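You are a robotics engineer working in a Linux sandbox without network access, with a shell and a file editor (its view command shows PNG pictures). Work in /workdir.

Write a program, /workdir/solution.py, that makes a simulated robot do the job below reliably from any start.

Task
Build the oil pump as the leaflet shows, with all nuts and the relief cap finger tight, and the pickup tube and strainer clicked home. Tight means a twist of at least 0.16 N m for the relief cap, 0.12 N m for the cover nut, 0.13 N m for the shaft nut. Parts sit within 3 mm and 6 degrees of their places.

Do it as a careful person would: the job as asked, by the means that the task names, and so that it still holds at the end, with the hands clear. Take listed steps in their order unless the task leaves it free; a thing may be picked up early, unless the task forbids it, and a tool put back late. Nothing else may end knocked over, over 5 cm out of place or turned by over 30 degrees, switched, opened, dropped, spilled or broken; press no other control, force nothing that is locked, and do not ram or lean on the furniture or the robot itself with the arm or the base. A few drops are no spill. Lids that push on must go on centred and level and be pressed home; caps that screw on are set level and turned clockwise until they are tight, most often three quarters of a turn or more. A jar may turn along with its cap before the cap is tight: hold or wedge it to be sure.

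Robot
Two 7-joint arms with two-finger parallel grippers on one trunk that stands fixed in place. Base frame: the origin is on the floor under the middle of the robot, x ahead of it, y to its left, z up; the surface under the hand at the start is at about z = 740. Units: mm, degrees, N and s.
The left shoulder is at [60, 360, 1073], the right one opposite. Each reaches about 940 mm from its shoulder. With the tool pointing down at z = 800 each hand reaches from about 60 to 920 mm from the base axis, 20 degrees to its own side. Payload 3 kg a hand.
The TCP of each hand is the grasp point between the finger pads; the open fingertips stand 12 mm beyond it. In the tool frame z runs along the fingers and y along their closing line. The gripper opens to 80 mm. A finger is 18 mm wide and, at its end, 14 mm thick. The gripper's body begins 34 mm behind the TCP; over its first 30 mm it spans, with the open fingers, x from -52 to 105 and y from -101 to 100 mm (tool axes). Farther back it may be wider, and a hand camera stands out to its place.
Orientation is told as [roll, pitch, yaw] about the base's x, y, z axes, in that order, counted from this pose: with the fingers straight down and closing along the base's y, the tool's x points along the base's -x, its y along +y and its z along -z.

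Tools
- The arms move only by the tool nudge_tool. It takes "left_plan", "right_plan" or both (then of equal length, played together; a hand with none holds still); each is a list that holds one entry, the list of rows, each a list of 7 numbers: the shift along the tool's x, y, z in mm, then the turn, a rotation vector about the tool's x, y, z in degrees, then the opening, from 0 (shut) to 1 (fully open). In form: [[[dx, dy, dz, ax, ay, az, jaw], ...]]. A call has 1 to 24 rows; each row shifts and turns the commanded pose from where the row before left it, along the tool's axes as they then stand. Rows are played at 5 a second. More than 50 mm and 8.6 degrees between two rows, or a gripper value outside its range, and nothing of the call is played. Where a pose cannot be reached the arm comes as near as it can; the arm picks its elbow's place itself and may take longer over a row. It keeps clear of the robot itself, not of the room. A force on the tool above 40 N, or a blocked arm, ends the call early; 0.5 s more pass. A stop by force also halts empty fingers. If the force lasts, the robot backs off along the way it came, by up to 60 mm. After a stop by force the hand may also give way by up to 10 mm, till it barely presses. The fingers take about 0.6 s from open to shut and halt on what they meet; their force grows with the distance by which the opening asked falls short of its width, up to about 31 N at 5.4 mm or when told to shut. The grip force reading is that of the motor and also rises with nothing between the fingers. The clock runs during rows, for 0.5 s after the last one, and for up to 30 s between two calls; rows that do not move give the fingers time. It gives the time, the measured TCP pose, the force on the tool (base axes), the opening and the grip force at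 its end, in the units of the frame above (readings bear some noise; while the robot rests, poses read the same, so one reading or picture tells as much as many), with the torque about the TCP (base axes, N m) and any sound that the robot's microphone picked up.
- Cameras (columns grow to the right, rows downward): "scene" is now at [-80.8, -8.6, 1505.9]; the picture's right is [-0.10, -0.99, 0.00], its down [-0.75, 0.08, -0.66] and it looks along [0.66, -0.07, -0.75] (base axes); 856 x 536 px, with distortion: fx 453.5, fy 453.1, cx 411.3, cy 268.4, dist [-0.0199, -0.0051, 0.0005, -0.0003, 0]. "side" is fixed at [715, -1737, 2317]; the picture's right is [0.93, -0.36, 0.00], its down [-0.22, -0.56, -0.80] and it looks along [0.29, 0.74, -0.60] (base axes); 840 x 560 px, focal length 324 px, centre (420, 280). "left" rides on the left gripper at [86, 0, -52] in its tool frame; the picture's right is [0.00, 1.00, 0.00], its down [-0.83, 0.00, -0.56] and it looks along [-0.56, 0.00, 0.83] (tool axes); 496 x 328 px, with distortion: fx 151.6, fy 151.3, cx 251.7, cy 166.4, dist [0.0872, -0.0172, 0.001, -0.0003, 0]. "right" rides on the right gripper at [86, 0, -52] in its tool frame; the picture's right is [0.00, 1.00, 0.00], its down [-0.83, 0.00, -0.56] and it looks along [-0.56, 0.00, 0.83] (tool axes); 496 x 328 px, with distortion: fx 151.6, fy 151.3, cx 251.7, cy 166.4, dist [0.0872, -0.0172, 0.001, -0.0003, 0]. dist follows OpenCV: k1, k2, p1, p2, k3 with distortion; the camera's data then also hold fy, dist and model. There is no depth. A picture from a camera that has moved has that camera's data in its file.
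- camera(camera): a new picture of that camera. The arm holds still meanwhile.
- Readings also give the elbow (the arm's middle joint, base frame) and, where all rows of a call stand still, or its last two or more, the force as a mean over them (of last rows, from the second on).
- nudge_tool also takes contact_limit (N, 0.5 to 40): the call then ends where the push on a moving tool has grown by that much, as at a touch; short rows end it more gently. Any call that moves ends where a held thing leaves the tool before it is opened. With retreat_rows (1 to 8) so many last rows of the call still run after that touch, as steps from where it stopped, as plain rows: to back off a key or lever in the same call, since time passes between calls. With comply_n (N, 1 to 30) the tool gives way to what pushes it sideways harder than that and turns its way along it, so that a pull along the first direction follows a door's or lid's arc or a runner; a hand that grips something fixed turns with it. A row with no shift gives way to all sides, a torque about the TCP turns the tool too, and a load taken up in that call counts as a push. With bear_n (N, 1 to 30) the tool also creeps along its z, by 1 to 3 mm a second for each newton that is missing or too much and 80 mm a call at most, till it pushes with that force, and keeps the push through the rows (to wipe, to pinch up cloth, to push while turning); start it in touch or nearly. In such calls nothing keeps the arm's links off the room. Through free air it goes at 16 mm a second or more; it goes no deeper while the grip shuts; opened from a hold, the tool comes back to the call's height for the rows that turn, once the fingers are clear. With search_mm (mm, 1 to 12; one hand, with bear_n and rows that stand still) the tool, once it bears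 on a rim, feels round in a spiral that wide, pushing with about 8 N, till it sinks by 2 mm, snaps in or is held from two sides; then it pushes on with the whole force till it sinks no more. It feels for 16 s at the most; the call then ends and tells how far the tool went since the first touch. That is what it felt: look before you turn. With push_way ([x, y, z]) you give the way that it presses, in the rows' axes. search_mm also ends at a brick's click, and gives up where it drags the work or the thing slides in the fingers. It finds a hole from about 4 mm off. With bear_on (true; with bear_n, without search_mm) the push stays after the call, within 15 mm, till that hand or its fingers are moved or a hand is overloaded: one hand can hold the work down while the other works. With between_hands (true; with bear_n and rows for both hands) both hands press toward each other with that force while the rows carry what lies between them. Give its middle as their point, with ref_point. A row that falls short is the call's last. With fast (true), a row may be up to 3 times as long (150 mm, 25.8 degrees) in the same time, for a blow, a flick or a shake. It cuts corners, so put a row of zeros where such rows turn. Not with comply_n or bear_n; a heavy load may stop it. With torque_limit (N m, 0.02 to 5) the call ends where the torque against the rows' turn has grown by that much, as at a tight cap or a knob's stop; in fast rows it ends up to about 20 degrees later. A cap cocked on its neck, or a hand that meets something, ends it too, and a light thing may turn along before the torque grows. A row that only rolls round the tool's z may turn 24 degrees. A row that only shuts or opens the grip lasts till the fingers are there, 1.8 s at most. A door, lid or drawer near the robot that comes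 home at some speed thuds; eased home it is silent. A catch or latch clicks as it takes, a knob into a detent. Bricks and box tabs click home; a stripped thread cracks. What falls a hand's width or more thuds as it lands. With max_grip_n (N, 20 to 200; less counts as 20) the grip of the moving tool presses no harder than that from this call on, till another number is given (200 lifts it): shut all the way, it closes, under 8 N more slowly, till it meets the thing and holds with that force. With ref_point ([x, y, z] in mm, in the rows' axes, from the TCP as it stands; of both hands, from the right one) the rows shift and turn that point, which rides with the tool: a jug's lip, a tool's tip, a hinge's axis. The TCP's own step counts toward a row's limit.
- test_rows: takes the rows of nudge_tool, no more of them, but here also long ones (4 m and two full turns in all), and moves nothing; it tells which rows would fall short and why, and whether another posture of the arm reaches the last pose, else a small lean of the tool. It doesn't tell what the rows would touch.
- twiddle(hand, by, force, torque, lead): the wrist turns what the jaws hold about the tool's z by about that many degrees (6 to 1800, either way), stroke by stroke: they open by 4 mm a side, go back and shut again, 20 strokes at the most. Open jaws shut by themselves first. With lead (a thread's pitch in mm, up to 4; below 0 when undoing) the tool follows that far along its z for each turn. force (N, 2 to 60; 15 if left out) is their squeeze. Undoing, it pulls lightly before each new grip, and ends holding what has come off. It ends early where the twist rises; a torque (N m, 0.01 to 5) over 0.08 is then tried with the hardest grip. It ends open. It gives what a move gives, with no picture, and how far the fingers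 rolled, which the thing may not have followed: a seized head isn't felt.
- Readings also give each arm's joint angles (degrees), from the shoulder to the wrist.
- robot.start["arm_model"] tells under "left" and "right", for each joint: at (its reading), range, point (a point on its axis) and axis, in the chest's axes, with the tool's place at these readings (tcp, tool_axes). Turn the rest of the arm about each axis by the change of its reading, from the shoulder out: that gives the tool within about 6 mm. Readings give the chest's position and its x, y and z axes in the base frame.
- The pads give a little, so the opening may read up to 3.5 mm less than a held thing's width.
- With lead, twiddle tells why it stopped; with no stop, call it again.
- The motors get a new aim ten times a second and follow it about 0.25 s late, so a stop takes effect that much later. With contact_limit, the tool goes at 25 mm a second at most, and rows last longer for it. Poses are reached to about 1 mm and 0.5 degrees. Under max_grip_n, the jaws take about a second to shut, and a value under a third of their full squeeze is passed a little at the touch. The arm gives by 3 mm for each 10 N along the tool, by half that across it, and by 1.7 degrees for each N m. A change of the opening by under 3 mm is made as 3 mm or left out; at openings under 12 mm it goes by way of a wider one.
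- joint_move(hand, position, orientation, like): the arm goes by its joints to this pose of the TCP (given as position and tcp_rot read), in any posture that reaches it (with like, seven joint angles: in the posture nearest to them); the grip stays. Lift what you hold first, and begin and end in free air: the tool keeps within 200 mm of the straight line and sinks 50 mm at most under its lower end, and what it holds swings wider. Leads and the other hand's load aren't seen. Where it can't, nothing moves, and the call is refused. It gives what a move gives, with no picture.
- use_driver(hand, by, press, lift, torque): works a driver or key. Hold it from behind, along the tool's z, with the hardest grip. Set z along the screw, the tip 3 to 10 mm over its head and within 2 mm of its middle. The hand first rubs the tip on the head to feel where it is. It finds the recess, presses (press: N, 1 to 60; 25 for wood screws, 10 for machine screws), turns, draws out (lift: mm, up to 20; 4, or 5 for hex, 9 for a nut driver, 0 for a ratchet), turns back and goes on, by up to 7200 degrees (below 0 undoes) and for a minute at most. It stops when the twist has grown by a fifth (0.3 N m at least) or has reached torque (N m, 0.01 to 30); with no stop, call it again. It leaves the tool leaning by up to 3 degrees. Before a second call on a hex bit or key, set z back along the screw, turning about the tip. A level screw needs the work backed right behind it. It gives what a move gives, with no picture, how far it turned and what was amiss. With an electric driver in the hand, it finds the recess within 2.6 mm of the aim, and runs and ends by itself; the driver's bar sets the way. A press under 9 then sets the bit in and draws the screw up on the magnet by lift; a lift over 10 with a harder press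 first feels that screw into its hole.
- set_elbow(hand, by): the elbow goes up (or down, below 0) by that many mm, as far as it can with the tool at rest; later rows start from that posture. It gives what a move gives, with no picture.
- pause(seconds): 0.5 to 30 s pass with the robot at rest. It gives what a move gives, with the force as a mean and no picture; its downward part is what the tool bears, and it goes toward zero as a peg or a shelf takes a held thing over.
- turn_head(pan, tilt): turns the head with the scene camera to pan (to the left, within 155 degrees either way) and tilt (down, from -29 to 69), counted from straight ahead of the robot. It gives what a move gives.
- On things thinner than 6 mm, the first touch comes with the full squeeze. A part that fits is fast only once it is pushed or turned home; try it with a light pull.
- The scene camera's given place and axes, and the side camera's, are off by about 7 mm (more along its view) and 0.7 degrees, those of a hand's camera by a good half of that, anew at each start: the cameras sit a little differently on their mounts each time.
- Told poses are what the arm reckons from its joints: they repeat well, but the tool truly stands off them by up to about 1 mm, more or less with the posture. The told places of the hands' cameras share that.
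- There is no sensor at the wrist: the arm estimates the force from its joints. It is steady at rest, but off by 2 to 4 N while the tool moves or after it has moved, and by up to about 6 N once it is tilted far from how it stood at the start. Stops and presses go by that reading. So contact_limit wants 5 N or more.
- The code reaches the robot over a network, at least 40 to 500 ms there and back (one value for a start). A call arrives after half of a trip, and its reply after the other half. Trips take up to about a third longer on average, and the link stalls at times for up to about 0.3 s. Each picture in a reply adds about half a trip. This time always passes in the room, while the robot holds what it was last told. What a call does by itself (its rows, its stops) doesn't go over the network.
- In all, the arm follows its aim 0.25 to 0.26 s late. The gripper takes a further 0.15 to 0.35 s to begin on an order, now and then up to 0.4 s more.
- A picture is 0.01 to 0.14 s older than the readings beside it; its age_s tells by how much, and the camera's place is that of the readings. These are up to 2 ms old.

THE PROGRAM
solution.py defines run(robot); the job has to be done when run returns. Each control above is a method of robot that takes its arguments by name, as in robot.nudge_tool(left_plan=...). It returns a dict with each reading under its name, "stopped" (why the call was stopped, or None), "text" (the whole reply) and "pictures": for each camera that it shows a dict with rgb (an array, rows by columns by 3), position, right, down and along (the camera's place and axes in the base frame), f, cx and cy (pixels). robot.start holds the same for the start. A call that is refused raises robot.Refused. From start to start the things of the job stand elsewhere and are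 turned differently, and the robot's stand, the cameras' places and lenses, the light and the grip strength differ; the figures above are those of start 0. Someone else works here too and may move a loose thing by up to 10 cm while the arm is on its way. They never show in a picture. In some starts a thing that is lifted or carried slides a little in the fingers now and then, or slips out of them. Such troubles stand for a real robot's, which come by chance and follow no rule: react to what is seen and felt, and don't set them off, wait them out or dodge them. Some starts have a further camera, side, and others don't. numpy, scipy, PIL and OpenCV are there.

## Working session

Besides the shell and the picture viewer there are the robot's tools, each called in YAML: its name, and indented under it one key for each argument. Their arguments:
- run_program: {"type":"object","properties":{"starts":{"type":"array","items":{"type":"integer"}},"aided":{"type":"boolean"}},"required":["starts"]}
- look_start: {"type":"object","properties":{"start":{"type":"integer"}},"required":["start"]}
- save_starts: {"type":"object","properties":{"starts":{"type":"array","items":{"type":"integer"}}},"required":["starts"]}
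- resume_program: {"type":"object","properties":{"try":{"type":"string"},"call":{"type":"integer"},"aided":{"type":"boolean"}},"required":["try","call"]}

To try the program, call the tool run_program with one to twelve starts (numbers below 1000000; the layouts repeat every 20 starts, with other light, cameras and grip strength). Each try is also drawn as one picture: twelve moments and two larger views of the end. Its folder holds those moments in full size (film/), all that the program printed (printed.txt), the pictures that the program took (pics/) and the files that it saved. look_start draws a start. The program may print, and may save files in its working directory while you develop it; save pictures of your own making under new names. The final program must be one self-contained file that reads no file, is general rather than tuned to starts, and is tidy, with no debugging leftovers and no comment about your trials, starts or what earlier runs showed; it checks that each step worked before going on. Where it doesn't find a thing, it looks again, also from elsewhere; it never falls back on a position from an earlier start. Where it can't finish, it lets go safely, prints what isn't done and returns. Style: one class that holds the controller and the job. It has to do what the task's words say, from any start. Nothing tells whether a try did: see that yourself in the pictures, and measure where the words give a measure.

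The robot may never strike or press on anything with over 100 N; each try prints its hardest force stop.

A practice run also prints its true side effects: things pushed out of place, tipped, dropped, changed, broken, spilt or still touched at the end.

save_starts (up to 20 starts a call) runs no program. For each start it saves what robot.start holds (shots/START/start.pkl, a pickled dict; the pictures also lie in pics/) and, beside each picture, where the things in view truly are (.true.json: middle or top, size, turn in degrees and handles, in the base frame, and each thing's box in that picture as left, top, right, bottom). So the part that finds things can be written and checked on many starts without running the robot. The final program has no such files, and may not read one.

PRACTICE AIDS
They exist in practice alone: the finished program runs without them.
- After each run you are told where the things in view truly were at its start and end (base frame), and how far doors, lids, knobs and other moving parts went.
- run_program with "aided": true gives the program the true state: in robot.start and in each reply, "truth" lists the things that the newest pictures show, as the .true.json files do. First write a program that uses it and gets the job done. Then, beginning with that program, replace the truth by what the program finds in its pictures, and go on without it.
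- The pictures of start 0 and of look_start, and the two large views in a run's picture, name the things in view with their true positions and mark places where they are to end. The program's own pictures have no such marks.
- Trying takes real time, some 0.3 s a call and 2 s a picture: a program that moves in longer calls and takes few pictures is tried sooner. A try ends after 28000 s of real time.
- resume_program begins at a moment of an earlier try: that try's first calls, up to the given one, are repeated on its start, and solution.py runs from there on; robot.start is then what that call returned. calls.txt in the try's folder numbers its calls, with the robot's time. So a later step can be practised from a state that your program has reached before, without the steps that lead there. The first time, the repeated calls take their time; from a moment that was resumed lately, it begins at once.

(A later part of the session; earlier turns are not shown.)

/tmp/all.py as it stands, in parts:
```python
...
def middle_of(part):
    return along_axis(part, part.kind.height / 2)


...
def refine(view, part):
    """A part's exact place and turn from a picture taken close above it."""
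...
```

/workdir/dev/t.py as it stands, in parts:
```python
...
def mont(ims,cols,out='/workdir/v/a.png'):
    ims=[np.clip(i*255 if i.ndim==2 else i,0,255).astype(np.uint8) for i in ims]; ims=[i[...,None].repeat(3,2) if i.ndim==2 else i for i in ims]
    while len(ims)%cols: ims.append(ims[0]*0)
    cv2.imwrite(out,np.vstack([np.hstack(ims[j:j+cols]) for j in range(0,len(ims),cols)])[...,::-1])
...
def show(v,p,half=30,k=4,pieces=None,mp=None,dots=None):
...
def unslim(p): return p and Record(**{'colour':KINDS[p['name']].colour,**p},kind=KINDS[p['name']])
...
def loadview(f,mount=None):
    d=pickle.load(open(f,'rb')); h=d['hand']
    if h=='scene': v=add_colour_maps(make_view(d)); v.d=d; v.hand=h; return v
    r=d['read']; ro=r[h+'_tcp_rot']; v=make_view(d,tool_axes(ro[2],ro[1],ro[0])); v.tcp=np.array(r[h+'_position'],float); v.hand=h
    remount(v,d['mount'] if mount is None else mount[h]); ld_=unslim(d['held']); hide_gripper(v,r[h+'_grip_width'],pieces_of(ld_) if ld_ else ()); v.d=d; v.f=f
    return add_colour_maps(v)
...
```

run_program:
  starts: [119,115,122,127,130,134,120,124,126,128,129,138]
  aided: true

```text
start 119: the program ran to its end; ended at 1791 s after 798 calls; force stops 0; side effects: none; picture: runs/030_start119/film.png
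truly, at the start (base frame, mm): oil pump body middle [701.0, -82.0, 772.0], turned 98.0 degrees; dowel middle [681.0, 243.0, 765.0], turned -88.0 degrees; dowel middle [682.0, 193.0, 765.0], turned -88.0 degrees; long-shaft gear middle [553.0, 4.0, 790.0], turned 50.0 degrees; short-shaft gear middle [821.0, 88.0, 773.0], turned -104.0 degrees; relief plunger middle [618.0, 70.0, 753.0], turned -130.0 degrees; relief spring middle [604.0, -78.0, 758.0], turned 169.0 degrees; pump cover middle [800.0, -417.0, 752.0], turned -64.0 degrees; flanged bush middle [843.0, 336.0, 752.0], turned 17.0 degrees; flanged bush middle [597.0, 207.0, 752.0], turned 18.0 degrees; drive gear middle [562.0, -251.0, 750.0], turned 2.0 degrees; relief cap middle [831.0, 234.0, 755.0], turned 68.0 degrees; cover nut middle [560.0, -89.0, 745.0], turned 159.0 degrees; cover nut middle [821.0, -144.0, 745.0], turned 101.0 degrees; cover nut middle [547.0, -516.0, 745.0], turned -129.0 degrees; cover nut middle [665.0, -332.0, 745.0], turned -11.0 degrees
truly, at the end (base frame, mm): oil pump body middle [700.0, -81.0, 772.0], turned 97.0 degrees; dowel middle [710.0, -158.0, 775.0], turned -88.0 degrees; dowel middle [705.0, -49.0, 775.0], turned -90.0 degrees; long-shaft gear middle [705.0, -122.0, 795.0], turned 32.0 degrees; short-shaft gear middle [701.0, -87.0, 778.0], turned -107.0 degrees; pump cover middle [703.0, -104.0, 792.0], turned 97.0 degrees; flanged bush middle [701.0, -87.0, 799.0], turned 45.0 degrees; flanged bush middle [705.0, -122.0, 799.0], turned 19.0 degrees; drive gear middle [706.0, -121.0, 822.0], turned 28.0 degrees; relief cap middle [690.0, -8.0, 796.0], turned 77.0 degrees; cover nut middle [734.0, -43.0, 796.0], turned 74.0 degrees; cover nut middle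 [657.0, -53.0, 796.0], turned -141.0 degrees; cover nut middle [672.0, -166.0, 796.0], turned -167.0 degrees; cover nut middle [749.0, -156.0, 796.0], turned 85.0 degrees; shaft nut middle [705.0, -122.0, 837.0], turned -103.0 degrees; pickup tube middle [668.0, -94.0, 832.0], turned -62.0 degrees
  #71 search [825, 77, 759]
   found [('short gear', [819, 87, 773], 0, 0.6)]
survey t175 n19 []
  #87 set down cover nut 0.0
  #99 set down dowel 0.0
  #149 SLID short gear tool [0.1, 0.6, 1.0] tilt 8
  #550 set down cover nut 0.0
  #560 hover doubt cover nut
cover nut: it is no longer where it was seen
  #562 recover left
  #563 search [539, -21, 746]
   found [('cover nut', [619, -36, 746], 0, 0.72)]
  #580 set down cover nut 0.0
  #594 SLID cover nut tool [0.8, 0.0, -0.5] tilt 3
  #739 set down tube 77.1
  #794 proud strainer 1.5
The pump is built.
feels dowel
end t1790 cpu234 calls798

start 115: the program ran to its end; ended at 1616 s after 708 calls; force stops 0; side effects: none; picture: runs/030_start115/film.png
truly, at the start (base frame, mm): oil pump body middle [537.0, 42.0, 772.0], turned -87.0 degrees; dowel middle [591.0, 371.0, 765.0], turned -89.0 degrees; dowel middle [592.0, 321.0, 765.0], turned -89.0 degrees; long-shaft gear middle [817.0, 348.0, 790.0], turned -75.0 degrees; short-shaft gear middle [719.0, 127.0, 773.0], turned 85.0 degrees; relief plunger middle [714.0, 12.0, 753.0], turned 33.0 degrees; relief spring middle [490.0, 169.0, 758.0], turned 115.0 degrees; pump cover middle [617.0, -192.0, 752.0], turned -43.0 degrees; flanged bush middle [434.0, 325.0, 752.0], turned 97.0 degrees; flanged bush middle [471.0, 256.0, 752.0], turned 101.0 degrees; drive gear middle [397.0, 55.0, 750.0], turned -146.0 degrees; relief cap middle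 [646.0, 11.0, 755.0], turned 64.0 degrees; cover nut middle [681.0, -41.0, 745.0], turned 180.0 degrees; cover nut middle [397.0, -166.0, 745.0], turned 115.0 degrees; cover nut middle [635.0, -318.0, 745.0], turned 176.0 degrees; cover nut middle [592.0, -340.0, 745.0], turned -133.0 degrees
truly, at the end (base frame, mm): oil pump body middle [534.0, 39.0, 772.0], turned -88.0 degrees; dowel middle [526.0, 8.0, 775.0], turned -86.0 degrees; long-shaft gear middle [532.0, 79.0, 795.0], turned -140.0 degrees; short-shaft gear middle [533.0, 44.0, 778.0], turned 127.0 degrees; pump cover middle [533.0, 62.0, 792.0], turned -88.0 degrees; flanged bush middle [533.0, 44.0, 799.0], turned 89.0 degrees; drive gear middle [532.0, 79.0, 822.0], turned 35.0 degrees; relief cap middle [537.0, -35.0, 796.0], turned 73.0 degrees; cover nut middle [496.0, 3.0, 796.0], turned -169.0 degrees; cover nut middle [574.0, 6.0, 796.0], turned 96.0 degrees; cover nut middle [492.0, 117.0, 796.0], turned -38.0 degrees; cover nut middle [570.0, 120.0, 796.0], turned -168.0 degrees; shaft nut middle [532.0, 79.0, 837.0], turned -9.0 degrees; pickup tube middle [566.0, 48.0, 832.0], turned -165.0 degrees; strainer middle [566.0, 48.0, 870.0], turned 4.0 degrees; turbine shaft middle [460.0, -800.0, 836.0], turned -90.0 degrees
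survey t131 n19 []
  #224 proud cover 1.4
The pump is built.
feels spring cover nut tube
end t1616 cpu119 calls708

start 122: the program ran to its end; ended at 790 s after 307 calls; force stops 0; side effects: none; picture: runs/030_start122/film.png
truly, at the start (base frame, mm): oil pump body middle [578.0, -57.0, 772.0], turned -92.0 degrees; dowel middle [480.0, 239.0, 765.0], turned -83.0 degrees; dowel middle [486.0, 190.0, 765.0], turned -83.0 degrees; long-shaft gear middle [370.0, 129.0, 790.0], turned 1.0 degrees; short-shaft gear middle [397.0, 205.0, 773.0], turned -147.0 degrees; relief plunger middle [341.0, 304.0, 753.0], turned 160.0 degrees; relief spring middle [310.0, 157.0, 758.0], turned -25.0 degrees; pump cover middle [594.0, -380.0, 752.0], turned 36.0 degrees; flanged bush middle [699.0, 288.0, 752.0], turned 92.0 degrees; flanged bush middle [636.0, 160.0, 752.0], turned -61.0 degrees; drive gear middle [504.0, -591.0, 750.0], turned 141.0 degrees; relief cap middle [289.0, 265.0, 755.0], turned 61.0 degrees; cover nut middle [433.0, -44.0, 745.0], turned 18.0 degrees; cover nut middle [340.0, -390.0, 745.0], turned -176.0 degrees; cover nut middle [316.0, -293.0, 745.0], turned 31.0 degrees; cover nut middle [285.0, -528.0, 745.0], turned -94.0 degrees
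truly, at the end (base frame, mm): oil pump body middle [578.0, -57.0, 772.0], turned -92.0 degrees; dowel middle [568.0, -87.0, 775.0], turned -90.0 degrees; dowel middle [581.0, 20.0, 775.0], turned -72.0 degrees; long-shaft gear middle [580.0, -16.0, 795.0], turned -26.0 degrees; short-shaft gear middle [578.0, -52.0, 778.0], turned -143.0 degrees; relief spring middle [506.0, 31.0, 747.0], turned 3.0 degrees; pump cover middle [594.0, -380.0, 752.0], turned 36.0 degrees; flanged bush middle [699.0, 288.0, 752.0], turned 92.0 degrees; flanged bush middle [636.0, 160.0, 752.0], turned -61.0 degrees; drive gear middle [504.0, -591.0, 750.0], turned 141.0 degrees; relief cap middle [289.0, 265.0, 755.0], turned 61.0 degrees; cover nut middle [433.0, -44.0, 745.0], turned 18.0 degrees; cover nut middle [340.0, -390.0, 745.0], turned -176.0 degrees; cover nut middle [316.0, -293.0, 745.0], turned 31.0 degrees; cover nut middle [285.0, -528.0, 745.0], turned -94.0 degrees; shaft nut middle [637.0, -252.0, 745.0], turned 38.0 degrees
  #72 search False
   found [('cover nut', [767, -649, 751], 110, 0.36)]
survey t239 n19 [('cover nut', 110, 0.36)]
  #164 SLID short gear tool [0.7, -0.0, 2.1] tilt 0
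spring: it slipped out of the fingers
  #215 recover right
  #216 search [569, 23, 857]
   found [('spring', [505, 31, 748], 90, 0.86)]
spring: there is no way to take it
  #227 recover left
  #227 search [505, 31, 748]
   found [('spring', [505, 31, 748], 90, 0.86)]
spring: there is no way to take it
  #238 recover right
  #239 search [505, 32, 748]
   found [('spring', [505, 31, 748], 90, 0.87)]
spring: there is no way to take it
  #251 recover left
  #251 search [505, 31, 748]
   found [('spring', [505, 31, 748], 90, 0.87)]
spring: there is no way to take it
  #259 recover left
  #259 search [505, 31, 748]
   found [('spring', [505, 31, 748], 90, 0.88)]
spring: there is no way to take it
  #268 recover left
  #268 search [505, 31, 748]
   found [('spring', [505, 31, 748], 90, 0.88)]
spring: there is no way to take it
  #279 recover left
  #279 search [505, 31, 748]
   found [('spring', [505, 31, 748], 90, 0.89)]
spring: there is no way to take it
  #292 recover right
  #293 search [505, 32, 748]
   found [('spring', [505, 31, 748], 90, 0.87)]
spring: there is no way to take it
  #305 recover right
Not fitted: spring, relief cap, cover, bush, bush, cover nut, cover nut, cover nut, cover nut, drive gear, shaft nut, tube, strainer
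feels plunger
end t789 cpu356 calls307

start 127: the program ran to its end; ended at 1873 s after 811 calls; force stops 1, the hardest at 40 N; side effects: none; picture: runs/030_start127/film.png
truly, at the start (base frame, mm): oil pump body middle [492.0, -110.0, 772.0], turned -90.0 degrees; dowel middle [589.0, 225.0, 765.0], turned -82.0 degrees; dowel middle [596.0, 176.0, 765.0], turned -82.0 degrees; long-shaft gear middle [439.0, 102.0, 790.0], turned -157.0 degrees; short-shaft gear middle [336.0, -38.0, 773.0], turned -5.0 degrees; relief plunger middle [598.0, -224.0, 753.0], turned 159.0 degrees; relief spring middle [600.0, -296.0, 758.0], turned -106.0 degrees; pump cover middle [417.0, -332.0, 752.0], turned -78.0 degrees; flanged bush middle [365.0, 19.0, 752.0], turned 108.0 degrees; flanged bush middle [483.0, 25.0, 752.0], turned 149.0 degrees; drive gear middle [634.0, -114.0, 750.0], turned 161.0 degrees; relief cap middle [377.0, -126.0, 755.0], turned -142.0 degrees; cover nut middle [542.0, -306.0, 745.0], turned -144.0 degrees; cover nut middle [384.0, -190.0, 745.0], turned 83.0 degrees; cover nut middle [530.0, -601.0, 745.0], turned -110.0 degrees; cover nut middle [533.0, -438.0, 745.0], turned 103.0 degrees
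truly, at the end (base frame, mm): oil pump body middle [492.0, -109.0, 772.0], turned -89.0 degrees; dowel middle [484.0, -140.0, 775.0], turned -42.0 degrees; long-shaft gear middle [491.0, -69.0, 795.0], turned 160.0 degrees; short-shaft gear middle [492.0, -104.0, 778.0], turned 39.0 degrees; pump cover middle [492.0, -86.0, 792.0], turned -89.0 degrees; flanged bush middle [491.0, -68.0, 799.0], turned 103.0 degrees; flanged bush middle [492.0, -104.0, 799.0], turned 102.0 degrees; drive gear middle [492.0, -69.0, 822.0], turned -23.0 degrees; relief cap middle [493.0, -183.0, 796.0], turned -124.0 degrees; cover nut middle [531.0, -143.0, 796.0], turned -149.0 degrees; cover nut middle [452.0, -30.0, 796.0], turned 77.0 degrees; cover nut middle [453.0, -144.0, 796.0], turned -113.0 degrees; cover nut middle [530.0, -29.0, 796.0], turned 65.0 degrees; shaft nut middle [491.0, -69.0, 837.0], turned -170.0 degrees; pickup tube middle [540.0, 140.0, 767.0], turned 169.0 degrees; strainer middle [716.0, -428.0, 746.0], turned -35.0 degrees
  #72 search [544, 140, 759]
   found [('tube', [546, 140, 759], 77.1, 0.31)]
survey t188 n19 [('tube', 77.1, 0.31)]
  #240 SLID bush tool [-1.4, -1.0, -0.6] tilt 3
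tube: it is no longer where it was seen
  #674 recover right
  #675 search [546, 140, 759]
   found [('tube', [546, 140, 759], 77.1, 0.32)]
tube: it is no longer where it was seen
  #694 recover right
  #695 search [546, 140, 759]
   found [('tube', [546, 140, 759], 77.1, 0.32)]
tube: it is no longer where it was seen
  #709 recover right
  #710 search [546, 140, 759]
   found [('tube', [546, 140, 759], 77.1, 0.31)]
tube: it is no longer where it was seen
  #724 recover right
  #725 search [546, 140, 759]
   found [('tube', [546, 140, 759], 77.1, 0.31)]
tube: it is no longer where it was seen
  #741 recover right
  #742 search [546, 140, 759]
   found [('tube', [546, 140, 759], 77.1, 0.31)]
tube: it is no longer where it was seen
  #757 recover right
  #758 search [546, 140, 759]
   found [('tube', [546, 140, 759], 77.1, 0.31)]
tube: it is no longer where it was seen
  #774 recover right
  #775 search [546, 140, 759]
   found [('tube', [546, 140, 759], 77.1, 0.31)]
tube: it is no longer where it was seen
  #794 recover right
  #795 search [546, 140, 759]
   found [('tube', [546, 140, 759], 77.1, 0.31)]
tube: it is no longer where it was seen
  #809 recover right
Not fitted: tube, strainer
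feels nut nut nut
end t1872 cpu170 calls811

start 130: the program ran to its end; ended at 1831 s after 893 calls; force stops 0; side effects: none; picture: runs/030_start130/film.png
truly, at the start (base frame, mm): oil pump body middle [707.0, -81.0, 772.0], turned -128.0 degrees; dowel middle [609.0, 240.0, 765.0], turned -98.0 degrees; dowel middle [603.0, 190.0, 765.0], turned -98.0 degrees; long-shaft gear middle [468.0, 267.0, 790.0], turned -98.0 degrees; short-shaft gear middle [551.0, -53.0, 773.0], turned -85.0 degrees; relief plunger middle [777.0, 224.0, 753.0], turned -3.0 degrees; relief spring middle [461.0, -1.0, 758.0], turned 0.0 degrees; pump cover middle [634.0, -494.0, 752.0], turned 5.0 degrees; flanged bush middle [496.0, -46.0, 752.0], turned -82.0 degrees; flanged bush middle [455.0, 209.0, 752.0], turned -53.0 degrees; drive gear middle [649.0, -361.0, 750.0], turned 160.0 degrees; relief cap middle [477.0, -116.0, 755.0], turned 53.0 degrees; cover nut middle [562.0, -401.0, 745.0], turned 179.0 degrees; cover nut middle [451.0, -256.0, 745.0], turned 99.0 degrees; cover nut middle [520.0, -176.0, 745.0], turned -141.0 degrees; cover nut middle [683.0, -257.0, 745.0], turned 26.0 degrees
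truly, at the end (base frame, mm): oil pump body middle [707.0, -85.0, 772.0], turned -128.0 degrees; pump cover middle [722.0, -67.0, 792.0], turned -128.0 degrees; flanged bush middle [710.0, -81.0, 799.0], turned -93.0 degrees; drive gear middle [732.0, -54.0, 822.0], turned 49.0 degrees; relief cap middle [662.0, -144.0, 796.0], turned 93.0 degrees; cover nut middle [726.0, 2.0, 796.0], turned 96.0 degrees; cover nut middle [717.0, -136.0, 796.0], turned 108.0 degrees; cover nut middle [656.0, -88.0, 796.0], turned -36.0 degrees; shaft nut middle [732.0, -53.0, 838.0], turned -100.0 degrees; pickup tube middle [738.0, -100.0, 832.0], turned -74.0 degrees; strainer middle [738.0, -100.0, 870.0], turned 87.0 degrees; turbine shaft middle [510.0, -900.0, 836.0], turned -90.0 degrees
survey t121 n19 []
  #218 proud cover 1.8
bush: it slipped out of the fingers
  #253 recover right
  #254 search [504, 163, 852]
   found [('bush', [449, 186, 752], 80, 0.87)]
  #269 set down bush 19
  #273 search [480, 220, 755]
   found [('bush', [486, 219, 752], 0, 0.83)]
  #835 set down tube 77.1
  #891 proud strainer 1.5
The pump is built.
feels nut shaft nut!669 shaft nut!671 shaft nut!673 tube
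end t1831 cpu120 calls893

start 134: the program ran to its end; ended at 501 s after 215 calls; force stops 0; side effects: none; picture: runs/030_start134/film.png
truly, at the start (base frame, mm): oil pump body middle [521.0, -60.0, 772.0], turned -87.0 degrees; dowel middle [585.0, 280.0, 765.0], turned -95.0 degrees; dowel middle [581.0, 230.0, 765.0], turned -95.0 degrees; long-shaft gear middle [663.0, -33.0, 790.0], turned -74.0 degrees; short-shaft gear middle [732.0, -76.0, 773.0], turned -118.0 degrees; relief plunger middle [609.0, -250.0, 753.0], turned 174.0 degrees; relief spring middle [571.0, -192.0, 758.0], turned 177.0 degrees; pump cover middle [711.0, -440.0, 752.0], turned -175.0 degrees; flanged bush middle [469.0, 204.0, 752.0], turned -39.0 degrees; flanged bush middle [777.0, 164.0, 752.0], turned -170.0 degrees; drive gear middle [679.0, -284.0, 750.0], turned 119.0 degrees; relief cap middle [617.0, -171.0, 755.0], turned -99.0 degrees; cover nut middle [499.0, -367.0, 745.0], turned 82.0 degrees; cover nut middle [475.0, -251.0, 745.0], turned 150.0 degrees; cover nut middle [522.0, -412.0, 745.0], turned 65.0 degrees; cover nut middle [413.0, -207.0, 745.0], turned -141.0 degrees
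truly, at the end (base frame, mm): oil pump body middle [521.0, -60.0, 772.0], turned -87.0 degrees; dowel middle [517.0, 17.0, 775.0], turned -91.0 degrees; dowel middle [588.0, 112.0, 775.0], turned -80.0 degrees; long-shaft gear middle [663.0, -33.0, 790.0], turned -74.0 degrees; short-shaft gear middle [732.0, -76.0, 773.0], turned -118.0 degrees; relief plunger middle [609.0, -250.0, 753.0], turned 174.0 degrees; relief spring middle [571.0, -192.0, 758.0], turned 177.0 degrees; pump cover middle [711.0, -440.0, 752.0], turned -175.0 degrees; flanged bush middle [469.0, 204.0, 752.0], turned -39.0 degrees; flanged bush middle [777.0, 164.0, 752.0], turned -170.0 degrees; drive gear middle [679.0, -284.0, 750.0], turned 119.0 degrees; relief cap middle [617.0, -171.0, 755.0], turned -99.0 degrees; cover nut middle [499.0, -367.0, 745.0], turned 82.0 degrees; cover nut middle [475.0, -251.0, 745.0], turned 150.0 degrees; cover nut middle [522.0, -412.0, 745.0], turned 65.0 degrees; cover nut middle [413.0, -207.0, 745.0], turned -141.0 degrees
survey t133 n19 []
  #78 set down shaft nut 0.0
dowel: it slipped out of the fingers
  #91 recover left
  #91 search [579, 55, 907]
   found [('dowel', [470, -221, 761], 0, 0.57)]
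dowel: it is no longer where it was seen
  #118 recover right
  #119 search [470, -221, 761]
   found [('dowel', [593, 126, 765], 0, 0.55)]
dowel: it is no longer where it was seen
  #131 recover left
  #132 search [593, 126, 765]
   found [('dowel', [465, -197, 761], 0, 0.48)]
dowel: it is no longer where it was seen
  #143 recover right
  #144 search [465, -197, 761]
   found [('dowel', [593, 123, 765], 0, 0.58)]
dowel: it is no longer where it was seen
  #155 recover left
  #156 search [593, 123, 765]
   found [('dowel', [474, -208, 761], 0, 0.61)]
dowel: it is no longer where it was seen
  #167 recover right
  #168 search [474, -208, 761]
   found [('dowel', [595, 126, 765], 0, 0.59)]
dowel: it is no longer where it was seen
  #180 recover left
  #181 search [595, 126, 765]
   found [('dowel', [541, 153, 745], 90, 0.35)]
dowel: there is no way to take it
  #189 recover left
  #189 search [541, 153, 745]
   found [('dowel', [466, -206, 761], 0, 0.61)]
dowel: it is no longer where it was seen
  #200 recover right
  #201 search [466, -206, 761]
   found [('dowel', [593, 125, 765], 0, 0.52)]
dowel: it is no longer where it was seen
  #213 recover left
Not fitted: dowel, short gear, long gear, plunger, spring, relief cap, cover, bush, bush, cover nut, cover nut, cover nut, cover nut, drive gear, shaft nut, tube, strainer
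feels 
end t501 cpu148 calls215

start 120: the program ran to its end; ended at 1912 s after 768 calls; force stops 0; side effects: none; picture: runs/030_start120/film.png
truly, at the start (base frame, mm): oil pump body middle [644.0, -20.0, 772.0], turned -3.0 degrees; dowel middle [624.0, 322.0, 765.0], turned -90.0 degrees; dowel middle [624.0, 272.0, 765.0], turned -90.0 degrees; long-shaft gear middle [680.0, 83.0, 790.0], turned 29.0 degrees; short-shaft gear middle [807.0, 189.0, 773.0], turned 51.0 degrees; relief plunger middle [594.0, 75.0, 753.0], turned -53.0 degrees; relief spring middle [533.0, 302.0, 758.0], turned 26.0 degrees; pump cover middle [629.0, -358.0, 752.0], turned 2.0 degrees; flanged bush middle [534.0, 242.0, 752.0], turned -78.0 degrees; flanged bush middle [495.0, 15.0, 752.0], turned 108.0 degrees; drive gear middle [705.0, -209.0, 750.0], turned -137.0 degrees; relief cap middle [545.0, 399.0, 755.0], turned -17.0 degrees; cover nut middle [500.0, -319.0, 745.0], turned 27.0 degrees; cover nut middle [427.0, -238.0, 745.0], turned 17.0 degrees; cover nut middle [579.0, -154.0, 745.0], turned 108.0 degrees; cover nut middle [730.0, -409.0, 745.0], turned -167.0 degrees
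truly, at the end (base frame, mm): oil pump body middle [643.0, -19.0, 772.0], turned -3.0 degrees; dowel middle [674.0, -29.0, 775.0], turned -93.0 degrees; dowel middle [566.0, -16.0, 775.0], turned -92.0 degrees; long-shaft gear middle [603.0, -17.0, 795.0], turned -24.0 degrees; short-shaft gear middle [638.0, -19.0, 778.0], turned -37.0 degrees; pump cover middle [620.0, -18.0, 792.0], turned -2.0 degrees; flanged bush middle [602.0, -17.0, 799.0], turned -103.0 degrees; flanged bush middle [638.0, -19.0, 799.0], turned 55.0 degrees; drive gear middle [603.0, -17.0, 822.0], turned 154.0 degrees; relief cap middle [717.0, -22.0, 796.0], turned -13.0 degrees; cover nut middle [565.0, 23.0, 796.0], turned 36.0 degrees; cover nut middle [679.0, 18.0, 796.0], turned 1.0 degrees; cover nut middle [562.0, -55.0, 796.0], turned 105.0 degrees; cover nut middle [676.0, -60.0, 796.0], turned -145.0 degrees; shaft nut middle [603.0, -17.0, 837.0], turned 135.0 degrees; pickup tube middle [636.0, 14.0, 832.0], turned -87.0 degrees
survey t150 n19 []
  #93 hover doubt dowel
  #97 hover doubt dowel
short gear: it is no longer where it was seen
  #111 recover left
  #112 search [807, 188, 773]
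   found [('short gear', [795, 136, 760], 90, 0.64)]
  #126 set down short gear 0.0
short gear: it slipped out of the fingers
  #141 recover right
  #141 search [514, 123, 922]
   found [('short gear', [514, 129, 773], 0, 0.6)]
  #174 hover doubt long gear
  #178 hover doubt long gear
  #264 SLID cover tool [1.6, -0.7, 2.8] tilt 0
bush: it slipped out of the fingers
  #299 recover left
  #300 search [510, 11, 890]
   found [('bush', [498, 24, 752], 0, 0.86)]
strainer: it slipped out of the fingers
  #731 recover right
  #732 search [632, -221, 897]
   found [('strainer', [628, -286, 746], 0, 0.75)]
  #764 proud strainer 2.0
The pump is built.
feels gear cover nut
end t1912 cpu174 calls768

start 124: the program ran to its end; ended at 1562 s after 733 calls; force stops 0; side effects: none; picture: runs/030_start124/film.png
truly, at the start (base frame, mm): oil pump body middle [627.0, -121.0, 772.0], turned 69.0 degrees; dowel middle [638.0, 255.0, 765.0], turned -90.0 degrees; dowel middle [638.0, 205.0, 765.0], turned -90.0 degrees; long-shaft gear middle [517.0, 61.0, 790.0], turned 3.0 degrees; short-shaft gear middle [461.0, 152.0, 773.0], turned -4.0 degrees; relief plunger middle [443.0, 76.0, 753.0], turned 82.0 degrees; relief spring middle [786.0, 238.0, 758.0], turned 156.0 degrees; pump cover middle [755.0, -377.0, 752.0], turned -9.0 degrees; flanged bush middle [532.0, 128.0, 752.0], turned -130.0 degrees; flanged bush middle [756.0, -2.0, 752.0], turned 84.0 degrees; drive gear middle [501.0, -293.0, 750.0], turned -61.0 degrees; relief cap middle [570.0, 297.0, 755.0], turned 103.0 degrees; cover nut middle [743.0, -237.0, 745.0], turned -83.0 degrees; cover nut middle [560.0, -441.0, 745.0], turned -131.0 degrees; cover nut middle [485.0, -66.0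, 745.0], turned -54.0 degrees; cover nut middle [439.0, -79.0, 745.0], turned 38.0 degrees
truly, at the end (base frame, mm): oil pump body middle [627.0, -121.0, 772.0], turned 69.0 degrees; dowel middle [646.0, -95.0, 775.0], turned -91.0 degrees; long-shaft gear middle [613.0, -159.0, 795.0], turned -45.0 degrees; short-shaft gear middle [625.0, -125.0, 778.0], turned 22.0 degrees; pump cover middle [619.0, -142.0, 792.0], turned 69.0 degrees; flanged bush middle [625.0, -125.0, 799.0], turned 124.0 degrees; drive gear middle [612.0, -158.0, 822.0], turned -45.0 degrees; relief cap middle [653.0, -51.0, 796.0], turned 109.0 degrees; cover nut middle [675.0, -103.0, 796.0], turned 108.0 degrees; cover nut middle [635.0, -209.0, 796.0], turned -123.0 degrees; cover nut middle [602.0, -75.0, 796.0], turned -124.0 degrees; cover nut middle [562.0, -182.0, 796.0], turned -73.0 degrees; shaft nut middle [613.0, -159.0, 837.0], turned -60.0 degrees; pickup tube middle [593.0, -116.0, 832.0], turned 102.0 degrees; strainer middle [593.0, -116.0, 870.0], turned 107.0 degrees; turbine shaft middle [510.0, -900.0, 836.0], turned -90.0 degrees
survey t121 n19 []
  #265 SLID cover nut tool [-2.6, -0.5, -0.0] tilt 0
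  #358 hover doubt cover nut
cover nut: it is no longer where it was seen
  #360 recover right
  #361 search [437, -79, 746]
   found [('cover nut', [463, -134, 746], 0, 0.84)]
  #731 proud strainer 1.5
The pump is built.
feels nut tube
end t1562 cpu120 calls733

start 126: the program ran to its end; ended at 1669 s after 768 calls; force stops 1, the hardest at 40 N; side effects: none; picture: runs/030_start126/film.png
truly, at the start (base frame, mm): oil pump body middle [614.0, -53.0, 772.0], turned -89.0 degrees; dowel middle [630.0, 322.0, 765.0], turned -96.0 degrees; dowel middle [624.0, 272.0, 765.0], turned -96.0 degrees; long-shaft gear middle [518.0, 166.0, 790.0], turned 126.0 degrees; short-shaft gear middle [738.0, -55.0, 773.0], turned -16.0 degrees; relief plunger middle [758.0, 133.0, 753.0], turned -24.0 degrees; relief spring middle [507.0, -126.0, 758.0], turned -81.0 degrees; pump cover middle [673.0, -298.0, 752.0], turned -178.0 degrees; flanged bush middle [467.0, 244.0, 752.0], turned 125.0 degrees; flanged bush middle [549.0, 78.0, 752.0], turned -138.0 degrees; drive gear middle [758.0, -163.0, 750.0], turned -63.0 degrees; relief cap middle [857.0, 294.0, 755.0], turned 128.0 degrees; cover nut middle [469.0, 28.0, 745.0], turned -40.0 degrees; cover nut middle [443.0, -22.0, 745.0], turned -133.0 degrees; cover nut middle [645.0, -469.0, 745.0], turned -164.0 degrees; cover nut middle [464.0, -182.0, 745.0], turned 132.0 degrees
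truly, at the end (base frame, mm): oil pump body middle [613.0, -55.0, 772.0], turned -89.0 degrees; dowel middle [611.0, 22.0, 775.0], turned -81.0 degrees; dowel middle [605.0, -86.0, 775.0], turned -103.0 degrees; long-shaft gear middle [612.0, -14.0, 795.0], turned 63.0 degrees; short-shaft gear middle [613.0, -49.0, 778.0], turned 32.0 degrees; pump cover middle [612.0, -32.0, 792.0], turned -89.0 degrees; flanged bush middle [612.0, -14.0, 799.0], turned 125.0 degrees; flanged bush middle [613.0, -50.0, 799.0], turned 174.0 degrees; drive gear middle [612.0, -14.0, 822.0], turned -123.0 degrees; relief cap middle [615.0, -129.0, 796.0], turned 151.0 degrees; cover nut middle [575.0, -90.0, 796.0], turned 4.0 degrees; cover nut middle [650.0, 26.0, 796.0], turned -174.0 degrees; cover nut middle [572.0, 24.0, 796.0], turned -104.0 degrees; cover nut middle [653.0, -88.0, 796.0], turned 149.0 degrees; shaft nut middle [612.0, -14.0, 837.0], turned -48.0 degrees; pickup tube middle [646.0, -46.0, 832.0], turned 171.0 degrees
survey t125 n19 []
dowel: it slipped out of the fingers
  #79 recover left
  #79 search [656, 56, 906]
   found [('dowel', [661, 114, 761], 0, 0.67)]
  #195 set down relief cap 0.0
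  #636 set down shaft nut 0.0
shaft nut: it slipped out of the fingers
  #637 recover right
  #638 search [509, -199, 780]
   found [('shaft nut', [510, -200, 746], 0, 0.92)]
  #720 hover doubt tube
  #766 proud strainer 1.3
The pump is built.
feels plunger cap cover bush nut strainer
end t1669 cpu150 calls768

start 128: the program ran to its end; ended at 1997 s after 796 calls; force stops 1, the hardest at 40 N; side effects: none; picture: runs/030_start128/film.png
truly, at the start (base frame, mm): oil pump body middle [449.0, -90.0, 772.0], turned -3.0 degrees; dowel middle [488.0, 305.0, 765.0], turned -90.0 degrees; dowel middle [488.0, 255.0, 765.0], turned -90.0 degrees; long-shaft gear middle [516.0, 77.0, 790.0], turned -174.0 degrees; short-shaft gear middle [560.0, 392.0, 773.0], turned 156.0 degrees; relief plunger middle [649.0, 307.0, 753.0], turned 86.0 degrees; relief spring middle [365.0, 165.0, 758.0], turned -133.0 degrees; pump cover middle [553.0, -285.0, 752.0], turned -92.0 degrees; flanged bush middle [425.0, 374.0, 752.0], turned -175.0 degrees; flanged bush middle [365.0, 220.0, 752.0], turned 178.0 degrees; drive gear middle [367.0, -207.0, 750.0], turned -108.0 degrees; relief cap middle [352.0, 39.0, 755.0], turned -111.0 degrees; cover nut middle [447.0, 74.0, 745.0], turned 124.0 degrees; cover nut middle [305.0, -105.0, 745.0], turned 94.0 degrees; cover nut middle [653.0, -303.0, 745.0], turned 82.0 degrees; cover nut middle [446.0, -315.0, 745.0], turned 57.0 degrees
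truly, at the end (base frame, mm): oil pump body middle [448.0, -92.0, 772.0], turned -3.0 degrees; dowel middle [478.0, -102.0, 775.0], turned -90.0 degrees; dowel middle [370.0, -88.0, 775.0], turned -93.0 degrees; pump cover middle [424.0, -91.0, 792.0], turned -3.0 degrees; flanged bush middle [442.0, -92.0, 799.0], turned -178.0 degrees; drive gear middle [407.0, -90.0, 822.0], turned 117.0 degrees; relief cap middle [521.0, -95.0, 796.0], turned -142.0 degrees; cover nut middle [483.0, -54.0, 796.0], turned 121.0 degrees; cover nut middle [480.0, -132.0, 796.0], turned -25.0 degrees; cover nut middle [369.0, -49.0, 796.0], turned 157.0 degrees; cover nut middle [366.0, -127.0, 796.0], turned 47.0 degrees; shaft nut middle [407.0, -90.0, 837.0], turned -155.0 degrees; pickup tube middle [441.0, -59.0, 832.0], turned -123.0 degrees; strainer middle [441.0, -59.0, 870.0], turned -14.0 degrees; turbine shaft middle [360.0, -850.0, 836.0], turned -90.0 degrees; shaft stand middle [360.0, -850.0, 750.0], turned -90.0 degrees
survey t166 n19 []
  #154 SLID plunger tool [-0.8, -0.5, 0.1] tilt 3
cover: it slipped out of the fingers
  #232 recover right
  #234 search [553, -284, 884]
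   found [('cover', [555, -286, 752], 0, 0.77)]
  #537 set down cover nut 0.0
shaft nut: it slipped out of the fingers
  #652 recover right
  #653 search [703, -286, 856]
   found [('shaft nut', [710, -292, 746], 0, 0.88)]
  #740 set down tube 77.1
  #792 proud strainer 1.9
The pump is built.
feels dowel plunger cap nut tube strainer
end t1997 cpu136 calls796

start 129: the program ran to its end; ended at 1739 s after 716 calls; force stops 1, the hardest at 40 N; side effects: none; picture: runs/030_start129/film.png
truly, at the start (base frame, mm): oil pump body middle [487.0, -118.0, 772.0], turned -154.0 degrees; dowel middle [523.0, 366.0, 765.0], turned -88.0 degrees; dowel middle [524.0, 316.0, 765.0], turned -88.0 degrees; long-shaft gear middle [727.0, 264.0, 790.0], turned -87.0 degrees; short-shaft gear middle [677.0, 3.0, 773.0], turned 57.0 degrees; relief plunger middle [853.0, 304.0, 753.0], turned 55.0 degrees; relief spring middle [507.0, 102.0, 758.0], turned -82.0 degrees; pump cover middle [674.0, -305.0, 752.0], turned 87.0 degrees; flanged bush middle [419.0, 246.0, 752.0], turned -46.0 degrees; flanged bush middle [557.0, 15.0, 752.0], turned 169.0 degrees; drive gear middle [436.0, 63.0, 750.0], turned -118.0 degrees; relief cap middle [742.0, 129.0, 755.0], turned 132.0 degrees; cover nut middle [748.0, -111.0, 745.0], turned 59.0 degrees; cover nut middle [410.0, -358.0, 745.0], turned 60.0 degrees; cover nut middle [510.0, -279.0, 745.0], turned -145.0 degrees; cover nut middle [643.0, -149.0, 745.0], turned -180.0 degrees
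truly, at the end (base frame, mm): oil pump body middle [485.0, -120.0, 772.0], turned -154.0 degrees; dowel middle [453.0, -125.0, 775.0], turned -80.0 degrees; long-shaft gear middle [522.0, -102.0, 795.0], turned -169.0 degrees; short-shaft gear middle [490.0, -117.0, 778.0], turned 129.0 degrees; pump cover middle [506.0, -110.0, 792.0], turned -154.0 degrees; flanged bush middle [490.0, -118.0, 799.0], turned -136.0 degrees; drive gear middle [522.0, -102.0, 822.0], turned -173.0 degrees; relief cap middle [419.0, -152.0, 796.0], turned 165.0 degrees; cover nut middle [438.0, -99.0, 796.0], turned 5.0 degrees; cover nut middle [574.0, -121.0, 796.0], turned 65.0 degrees; cover nut middle [472.0, -170.0, 796.0], turned -149.0 degrees; cover nut middle [541.0, -50.0, 796.0], turned 135.0 degrees; shaft nut middle [522.0, -102.0, 837.0], turned 68.0 degrees; pickup tube middle [507.0, -146.0, 832.0], turned 95.0 degrees; strainer middle [507.0, -146.0, 870.0], turned -80.0 degrees; turbine shaft middle [460.0, -800.0, 836.0], turned -90.0 degrees
survey t148 n19 []
  #145 hover doubt plunger
plunger: it is no longer where it was seen
  #148 recover left
  #149 search [853, 303, 753]
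   found [('plunger', [819, 348, 753], 0, 0.79)]
  #712 proud strainer 1.6
The pump is built.
feels cover strainer
end t1739 cpu126 calls716

start 138: the program ran to its end; ended at 1634 s after 748 calls; force stops 0; side effects: none; picture: runs/030_start138/film.png
truly, at the start (base frame, mm): oil pump body middle [685.0, -206.0, 772.0], turned -19.0 degrees; dowel middle [634.0, 146.0, 765.0], turned -89.0 degrees; dowel middle [635.0, 96.0, 765.0], turned -89.0 degrees; long-shaft gear middle [785.0, 100.0, 790.0], turned -130.0 degrees; short-shaft gear middle [526.0, 195.0, 773.0], turned 27.0 degrees; relief plunger middle [485.0, -147.0, 753.0], turned 147.0 degrees; relief spring middle [498.0, -57.0, 758.0], turned -179.0 degrees; pump cover middle [725.0, -423.0, 752.0], turned 110.0 degrees; flanged bush middle [795.0, 26.0, 752.0], turned -4.0 degrees; flanged bush middle [849.0, 213.0, 752.0], turned 51.0 degrees; drive gear middle [547.0, -460.0, 750.0], turned 122.0 degrees; relief cap middle [490.0, -221.0, 755.0], turned -155.0 degrees; cover nut middle [627.0, -623.0, 745.0], turned -144.0 degrees; cover nut middle [523.0, -644.0, 745.0], turned -162.0 degrees; cover nut middle [455.0, -506.0, 745.0], turned -9.0 degrees; cover nut middle [570.0, -566.0, 745.0], turned -162.0 degrees
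truly, at the end (base frame, mm): oil pump body middle [684.0, -207.0, 772.0], turned -18.0 degrees; pump cover middle [663.0, -200.0, 792.0], turned -19.0 degrees; flanged bush middle [680.0, -206.0, 799.0], turned -80.0 degrees; drive gear middle [646.0, -195.0, 822.0], turned 149.0 degrees; relief cap middle [755.0, -231.0, 796.0], turned -49.0 degrees; cover nut middle [621.0, -145.0, 796.0], turned -159.0 degrees; cover nut middle [704.0, -255.0, 796.0], turned -160.0 degrees; cover nut middle [729.0, -181.0, 796.0], turned 100.0 degrees; cover nut middle [596.0, -219.0, 796.0], turned -151.0 degrees; shaft nut middle [645.0, -195.0, 837.0], turned -152.0 degrees; pickup tube middle [688.0, -174.0, 832.0], turned -136.0 degrees; strainer middle [688.0, -174.0, 870.0], turned -47.0 degrees
  #71 search [785, 98, 790]
   found [('long gear', [784, 100, 790], 0, 0.41)]
survey t170 n19 [('long gear', 0, 0.41)]
  #88 set down tube 77.1
  #147 hover doubt long gear
  #151 hover doubt long gear
  #153 set down long gear 0.0
  #165 hover doubt long gear
  #169 hover doubt long gear
  #192 SLID plunger tool [1.5, 0.9, 0.1] tilt 3
  #254 set down cover 0
  #289 SLID bush tool [1.4, -0.7, -0.5] tilt 8
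  #304 set down bush 0.0
  #744 proud strainer 1.7
The pump is built.
feels dowel plunger spring cap cover bush nut strainer
end t1634 cpu165 calls748
```

```bash
cd /workdir; cat dev/t.py; ls runs/030_start127/*tube*.pkl | head; grep -c . /tmp/mc1.txt /tmp/mc2.txt; grep -h FAIL /tmp/mc[12].txt; grep -h "RELAY.*RELAY" /tmp/mc[12].txt | head -20
```

```text
import glob,pickle,sys,time
_s=''.join(open(f).read() for f in sorted(glob.glob('/workdir/src/[1-8]*.py'))); open('/tmp/all.py','w').write(_s); exec(compile(_s,'/tmp/all.py','exec'))
np.set_printoptions(precision=2,suppress=True,linewidth=200)
def ld(n,name): return pickle.load(open(glob.glob(f'/workdir/runs/02[01]_start{n}/{name}.pkl')[0],'rb'))
def V(d): return add_colour_maps(make_view(d,d['tcp'][1] if d.get('tcp') else None))
def tbody(T):
    t=[t for t in T if t['name']=='oil pump body'][0]; return np.r_[np.array(t['centre'][:2])-23.4*heading(t['yaw'])[:2],t['yaw']]
def mont(ims,cols,out='/workdir/v/a.png'):
    ims=[np.clip(i*255 if i.ndim==2 else i,0,255).astype(np.uint8) for i in ims]; ims=[i[...,None].repeat(3,2) if i.ndim==2 else i for i in ims]
    while len(ims)%cols: ims.append(ims[0]*0)
    cv2.imwrite(out,np.vstack([np.hstack(ims[j:j+cols]) for j in range(0,len(ims),cols)])[...,::-1])
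def gam(rgb,g=.7): return 255*(np.clip(rgb,0,255)/255)**g
CAL=pickle.load(open('/workdir/dev/cal.pkl','rb'))
def survey(n,ks=range(9)):
    vs=[]
    for h in 'lr':
        for k in ks:
            d=ld(n,f's{h}{k}'); v=V(d); v.tcp=d['tcp'][0]; remount(v,CAL[n,h][0]); hide_gripper(v,80); vs.append(v)
    return vs
def truths(n):
    T={}
    for nm in ['sc0']+[f's{h}{k}' for h in 'lr' for k in range(9)]:
        for t in ld(n,nm)['truth']: T[t['name'],round(t['centre'][0]/8),round(t['centre'][1]/8)]=t
    o=[]
    for t in T.values():
        if not any(u['name']==t['name'] and apart(u['centre'],t['centre'])<5 for u in o): o.append(t)
    return o
def top(im): return im[::-1,::-1]
NM={'long-shaft gear':'long gear','short-shaft gear':'short gear','relief plunger':'plunger','relief spring':'spring','flanged bush':'bush','pump cover':'cover'}
def show(v,p,half=30,k=4,pieces=None,mp=None,dots=None):
    u=project(v,middle_of(p) if hasattr(p,'kind') else p); M=np.array([[k,0,half*k-k*u[0]],[0,k,half*k-k*u[1]]]); sz=(int(2*half*k),)*2
    im=gam(cv2.warpAffine(v.rgb if mp is None else mp[...,None].repeat(3,2)*255,M,sz,flags=cv2.INTER_CUBIC)).astype(np.uint8).copy()
    if hasattr(p,'kind'):
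        for pc in pieces_of(p,pieces):
            q=project(v,pc)*k+M[:,2]; cv2.polylines(im,[cv2.convexHull((q*16).astype(np.int32))],True,(255,0,0),1,cv2.LINE_AA,4)
    if dots is not None:
        for q in project(v,dots)*k+M[:,2]:
            if np.abs(q).max()<5000: cv2.circle(im,(int(q[0]*16),int(q[1]*16)),16,(255,255,0),-1,cv2.LINE_AA,4)
    return top(im)
import os
def unslim(p): return p and Record(**{'colour':KINDS[p['name']].colour,**p},kind=KINDS[p['name']])
def rdir(n): return sorted(glob.glob(f'/workdir/runs/*_start{n}'))[-1] if isinstance(n,int) else n
def loadview(f,mount=None):
    d=pickle.load(open(f,'rb')); h=d['hand']
    if h=='scene': v=add_colour_maps(make_view(d)); v.d=d; v.hand=h; return v
    r=d['read']; ro=r[h+'_tcp_rot']; v=make_view(d,tool_axes(ro[2],ro[1],ro[0])); v.tcp=np.array(r[h+'_position'],float); v.hand=h
    remount(v,d['mount'] if mount is None else mount[h]); ld_=unslim(d['held']); hide_gripper(v,r[h+'_grip_width'],pieces_of(ld_) if ld_ else ()); v.d=d; v.f=f
    return add_colour_maps(v)
def files(n,pat): return sorted(glob.glob(f'{rdir(n)}/*_{pat}.pkl'))
NM.update({'pickup tube':'tube','pickup strainer':'strainer'})
RUNS=sorted(glob.glob('/workdir/runs/02[23]_start*'))
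def closeups(names=None,runs=None):
    for r in runs or RUNS:
        for f in files(r,'nadir*'):
            k=int(os.path.basename(f).split('nadir')[1].split('_')[0]); nm=f.split('_')[-1][:-4].replace('-',' ')
            if names and nm not in names or not files(r,f'hover{k}_*'): continue
            v=loadview(f); u=loadview(files(r,f'hover{k}_*')[0]); p=unslim(v.d['loose'][k])
            T=[t for t in v.d['truth']+u.d['truth'] if p.name in NM.get(t['name'],t['name']) and apart(t['centre'],middle_of(p))<12]
            yield r[-2:],p,v,u,(T[0] if T else None)
runs/030_start127/0674_nadir_tube.pkl
runs/030_start127/0694_nadir_tube.pkl
runs/030_start127/0709_nadir_tube.pkl
runs/030_start127/0724_nadir_tube.pkl
runs/030_start127/0741_nadir_tube.pkl
runs/030_start127/0757_nadir_tube.pkl
runs/030_start127/0774_nadir_tube.pkl
runs/030_start127/0794_nadir_tube.pkl
runs/030_start127/0809_nadir_tube.pkl
/tmp/mc1.txt:148
/tmp/mc2.txt:148
18 9 bush [904, 183] 144 body [663, -198, -19] 60 ['RELAY tube l0', 'FAIL there is no way to take it']
18 7 cover [677, -449] 124 body [663, -198, -19] 27 ['RELAY tube l0', 'RELAY cover l0']
18 3 long gear [811, 186] 316 body [663, -198, -19] 11 ['RELAY tube l0', 'RELAY long gear l0']
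```

```bash
cd /workdir; cat > dev/a3.py <<'E'
exec(open('/workdir/dev/t.py').read())
v=loadview('runs/030_start127/0674_nadir_tube.pkl'); p=[unslim(p) for p in v.d['loose'] if p['name']=='tube'][0]
print([t for t in v.d['truth'] if 'tube' in t['name'] or 'rack' in t['name']]); print([(q['name'],q['foot'],q['yaw']) for q in v.d['loose']]); r=refine(v,p); print(r.score,r.tilt,r.yaw,middle_of(r))
rack=[unslim(p) for p in v.d['loose'] if p['name']=='rack'][0]
mont([show(v,p,90,3),show(v,r,90,3,mp=v.maps['warm']),show(v,rack,90,3,mp=v.maps['warmer than wood'])],3)
E
python dev/a3.py; cat src/20_pic.py | sed -n 1,110p
```

```text
[]
[('rack', array([633.5 , 156.99, 740.  ]), np.float64(97.005)), ('strainer', array([ 715.39, -425.73,  740.  ]), 0), ('tube', array([585.68, 136.63, 749.77]), np.float64(175.05))]
0.5670207763943972 80.1 177.05 [538.64 141.53 760.78]

# --------------------------------------------------------------------------- pictures

def make_view(picture, tool=None):
    """A picture with its camera and its colour maps; tool gives the axes of a hand that bears it."""
    rgb = picture["rgb"].astype(np.float32)
    view = Record(rgb=rgb, tool=tool,
                  told_place=np.array(picture["position"], float),
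                  told_axes=np.array([picture["right"], picture["down"], picture["along"]], float),
                  focal=np.array([picture["f"], picture.get("fy", picture["f"])]),
                  centre=np.array([picture["cx"], picture["cy"]]),
                  dist=np.array(picture.get("dist", np.zeros(5)), float),
                  clear=np.ones(rgb.shape[:2], np.float32))
    view.place, view.axes = view.told_place, view.told_axes
    return view


def remount(view, error):
    """Corrects a hand camera for its mounting error (shift and turn in the tool's axes)."""
    view.place = view.told_place + view.tool @ error[:3]
    view.axes = view.told_axes @ turned(view.tool @ error[3:]).T


def project(view, points):
    """The pixels of points; points behind or far beside the camera land outside the picture."""
    local = (np.asarray(points, float) - view.place) @ view.axes.T
    depth = np.maximum(local[..., 2], 1e-3)
    x, y = local[..., 0] / depth, local[..., 1] / depth
    r2 = np.minimum(x * x + y * y, 4.0)
    k1, k2, p1, p2, k3 = view.dist
    gain = 1 + r2 * (k1 + r2 * (k2 + r2 * k3))
    bent = np.stack([x * gain + 2 * p1 * x * y + p2 * (r2 + 2 * x * x),
                     y * gain + p1 * (r2 + 2 * y * y) + 2 * p2 * x * y], -1)
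    return np.clip(bent * view.focal + view.centre, -3000, 3000)


def sample(image, pixels, outside=0.0):
    """The image's values at pixels of any shape."""
    flat = pixels.reshape(-1, 2).astype(np.float32)
    grid = np.resize(flat, (len(flat) // 1024 + 1, 1024, 2))
    values = cv2.remap(image, grid, None, cv2.INTER_LINEAR, borderValue=(outside,) * 4)
    return values.reshape(-1, *image.shape[2:])[:len(flat)].reshape(pixels.shape[:-1] + image.shape[2:])


def level_grid(centre, half_x, half_y, step, z):
    """Points on a level grid, indexed by x, then y."""
    xs, ys = np.arange(-half_x, half_x + step / 2, step), np.arange(-half_y, half_y + step / 2, step)
    return np.stack(np.broadcast_arrays(centre[0] + xs[:, None], centre[1] + ys[None], z), -1)


def ramp(value, zero, one):
    return np.clip((value - zero) / (one - zero), 0, 1).astype(np.float32)


def add_colour_maps(view):
    """Adds the maps that tell the materials apart; all are relative to the bench's own colour."""
    logs = np.log(cv2.GaussianBlur(view.rgb, (0, 0), 0.7) + 6)
    red, green, blue = logs[..., 0], logs[..., 1], logs[..., 2]
    greenness, warmth, light = green - (red + blue) / 2, red - blue, logs.mean(-1)
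    bench = (greenness > 0.09) & (np.abs(warmth + 0.1) < 0.25)
    if bench.mean() < 0.02:
        bench = greenness >= np.quantile(greenness, 0.9)
    view.bench_colour = np.median(view.rgb[bench], 0)
    view.green = greenness / np.median(greenness[bench])
    view.warm = warmth - np.median(warmth[bench]) - 0.12
    view.light = light - np.median(light[bench])
    view.orange = red - green - np.median((red - green)[bench]) - 0.21
    view.maps = {"grey": ramp(view.green, 0.8, 0.3) * ramp(np.abs(view.warm), 0.4, 0.2),
                 "wood": ramp(view.warm, 0.02, 0.2),
                 "warm": ramp(view.warm, 0.15, 0.5),
                 "warmer than wood": ramp(view.warm, 0.5, 0.72),
                 "blue": ramp(view.warm, -0.3, -0.65)}
    view.thing = np.maximum(ramp(view.green, 0.8, 0.3), view.maps["warm"])
    return view


def find_pattern(image, grid, pattern, half, yaws, noise):
    """The pose (x, y, yaw) at which a pattern best correlates with an image over a level grid."""
    step = grid[1, 0, 0] - grid[0, 0, 0]
    radius = step * np.ceil(np.hypot(*half) / step)
    offsets = level_grid((0, 0), radius, radius, step, 0.0)
    image, best = image.astype(np.float32), (None, -1.0)
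    for yaw in yaws:
        own = offsets @ about_z(yaw)
        window = ((np.abs(own[..., 0]) <= half[0]) & (np.abs(own[..., 1]) <= half[1])).astype(np.float32)
        window /= window.sum()
        values = pattern(own)
        values = values - (values * window).sum()
        kernel = values * window / np.sqrt((values ** 2 * window).sum())
        variance = cv2.filter2D(image ** 2, -1, window) - cv2.filter2D(image, -1, window) ** 2
        match = cv2.filter2D(image, -1, kernel.astype(np.float32)) / np.sqrt(np.maximum(variance, 0) + noise ** 2)
        if match.max() > best[1]:
            best = np.array([*grid.reshape(-1, 3)[match.argmax(), :2], yaw]), float(match.max())
    return best


def circle(x, y, z, radius, count=24):
    """An outline: rows of place, outward direction and tangent."""
    out = heading(np.arange(count) * 360.0 / count)
    return np.stack([[x, y, z] + radius * out, out, np.cross(UP, out)], 1)


def rectangle(half_x, half_y, z, corner, step=6.0):
    """The straight parts of a rounded rectangle's outline."""
    rows = []
    for angle, (reach, half) in zip((0, 90, 180, 270), ((half_x, half_y), (half_y, half_x)) * 2):
        out, along = heading(angle), heading(angle + 90)
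        rows += [(reach * out + s * along + z * UP, out, along)
                 for s in np.linspace(corner - half, half - corner, int(2 * (half - corner) / step) + 1)]
    return np.array(rows)
```

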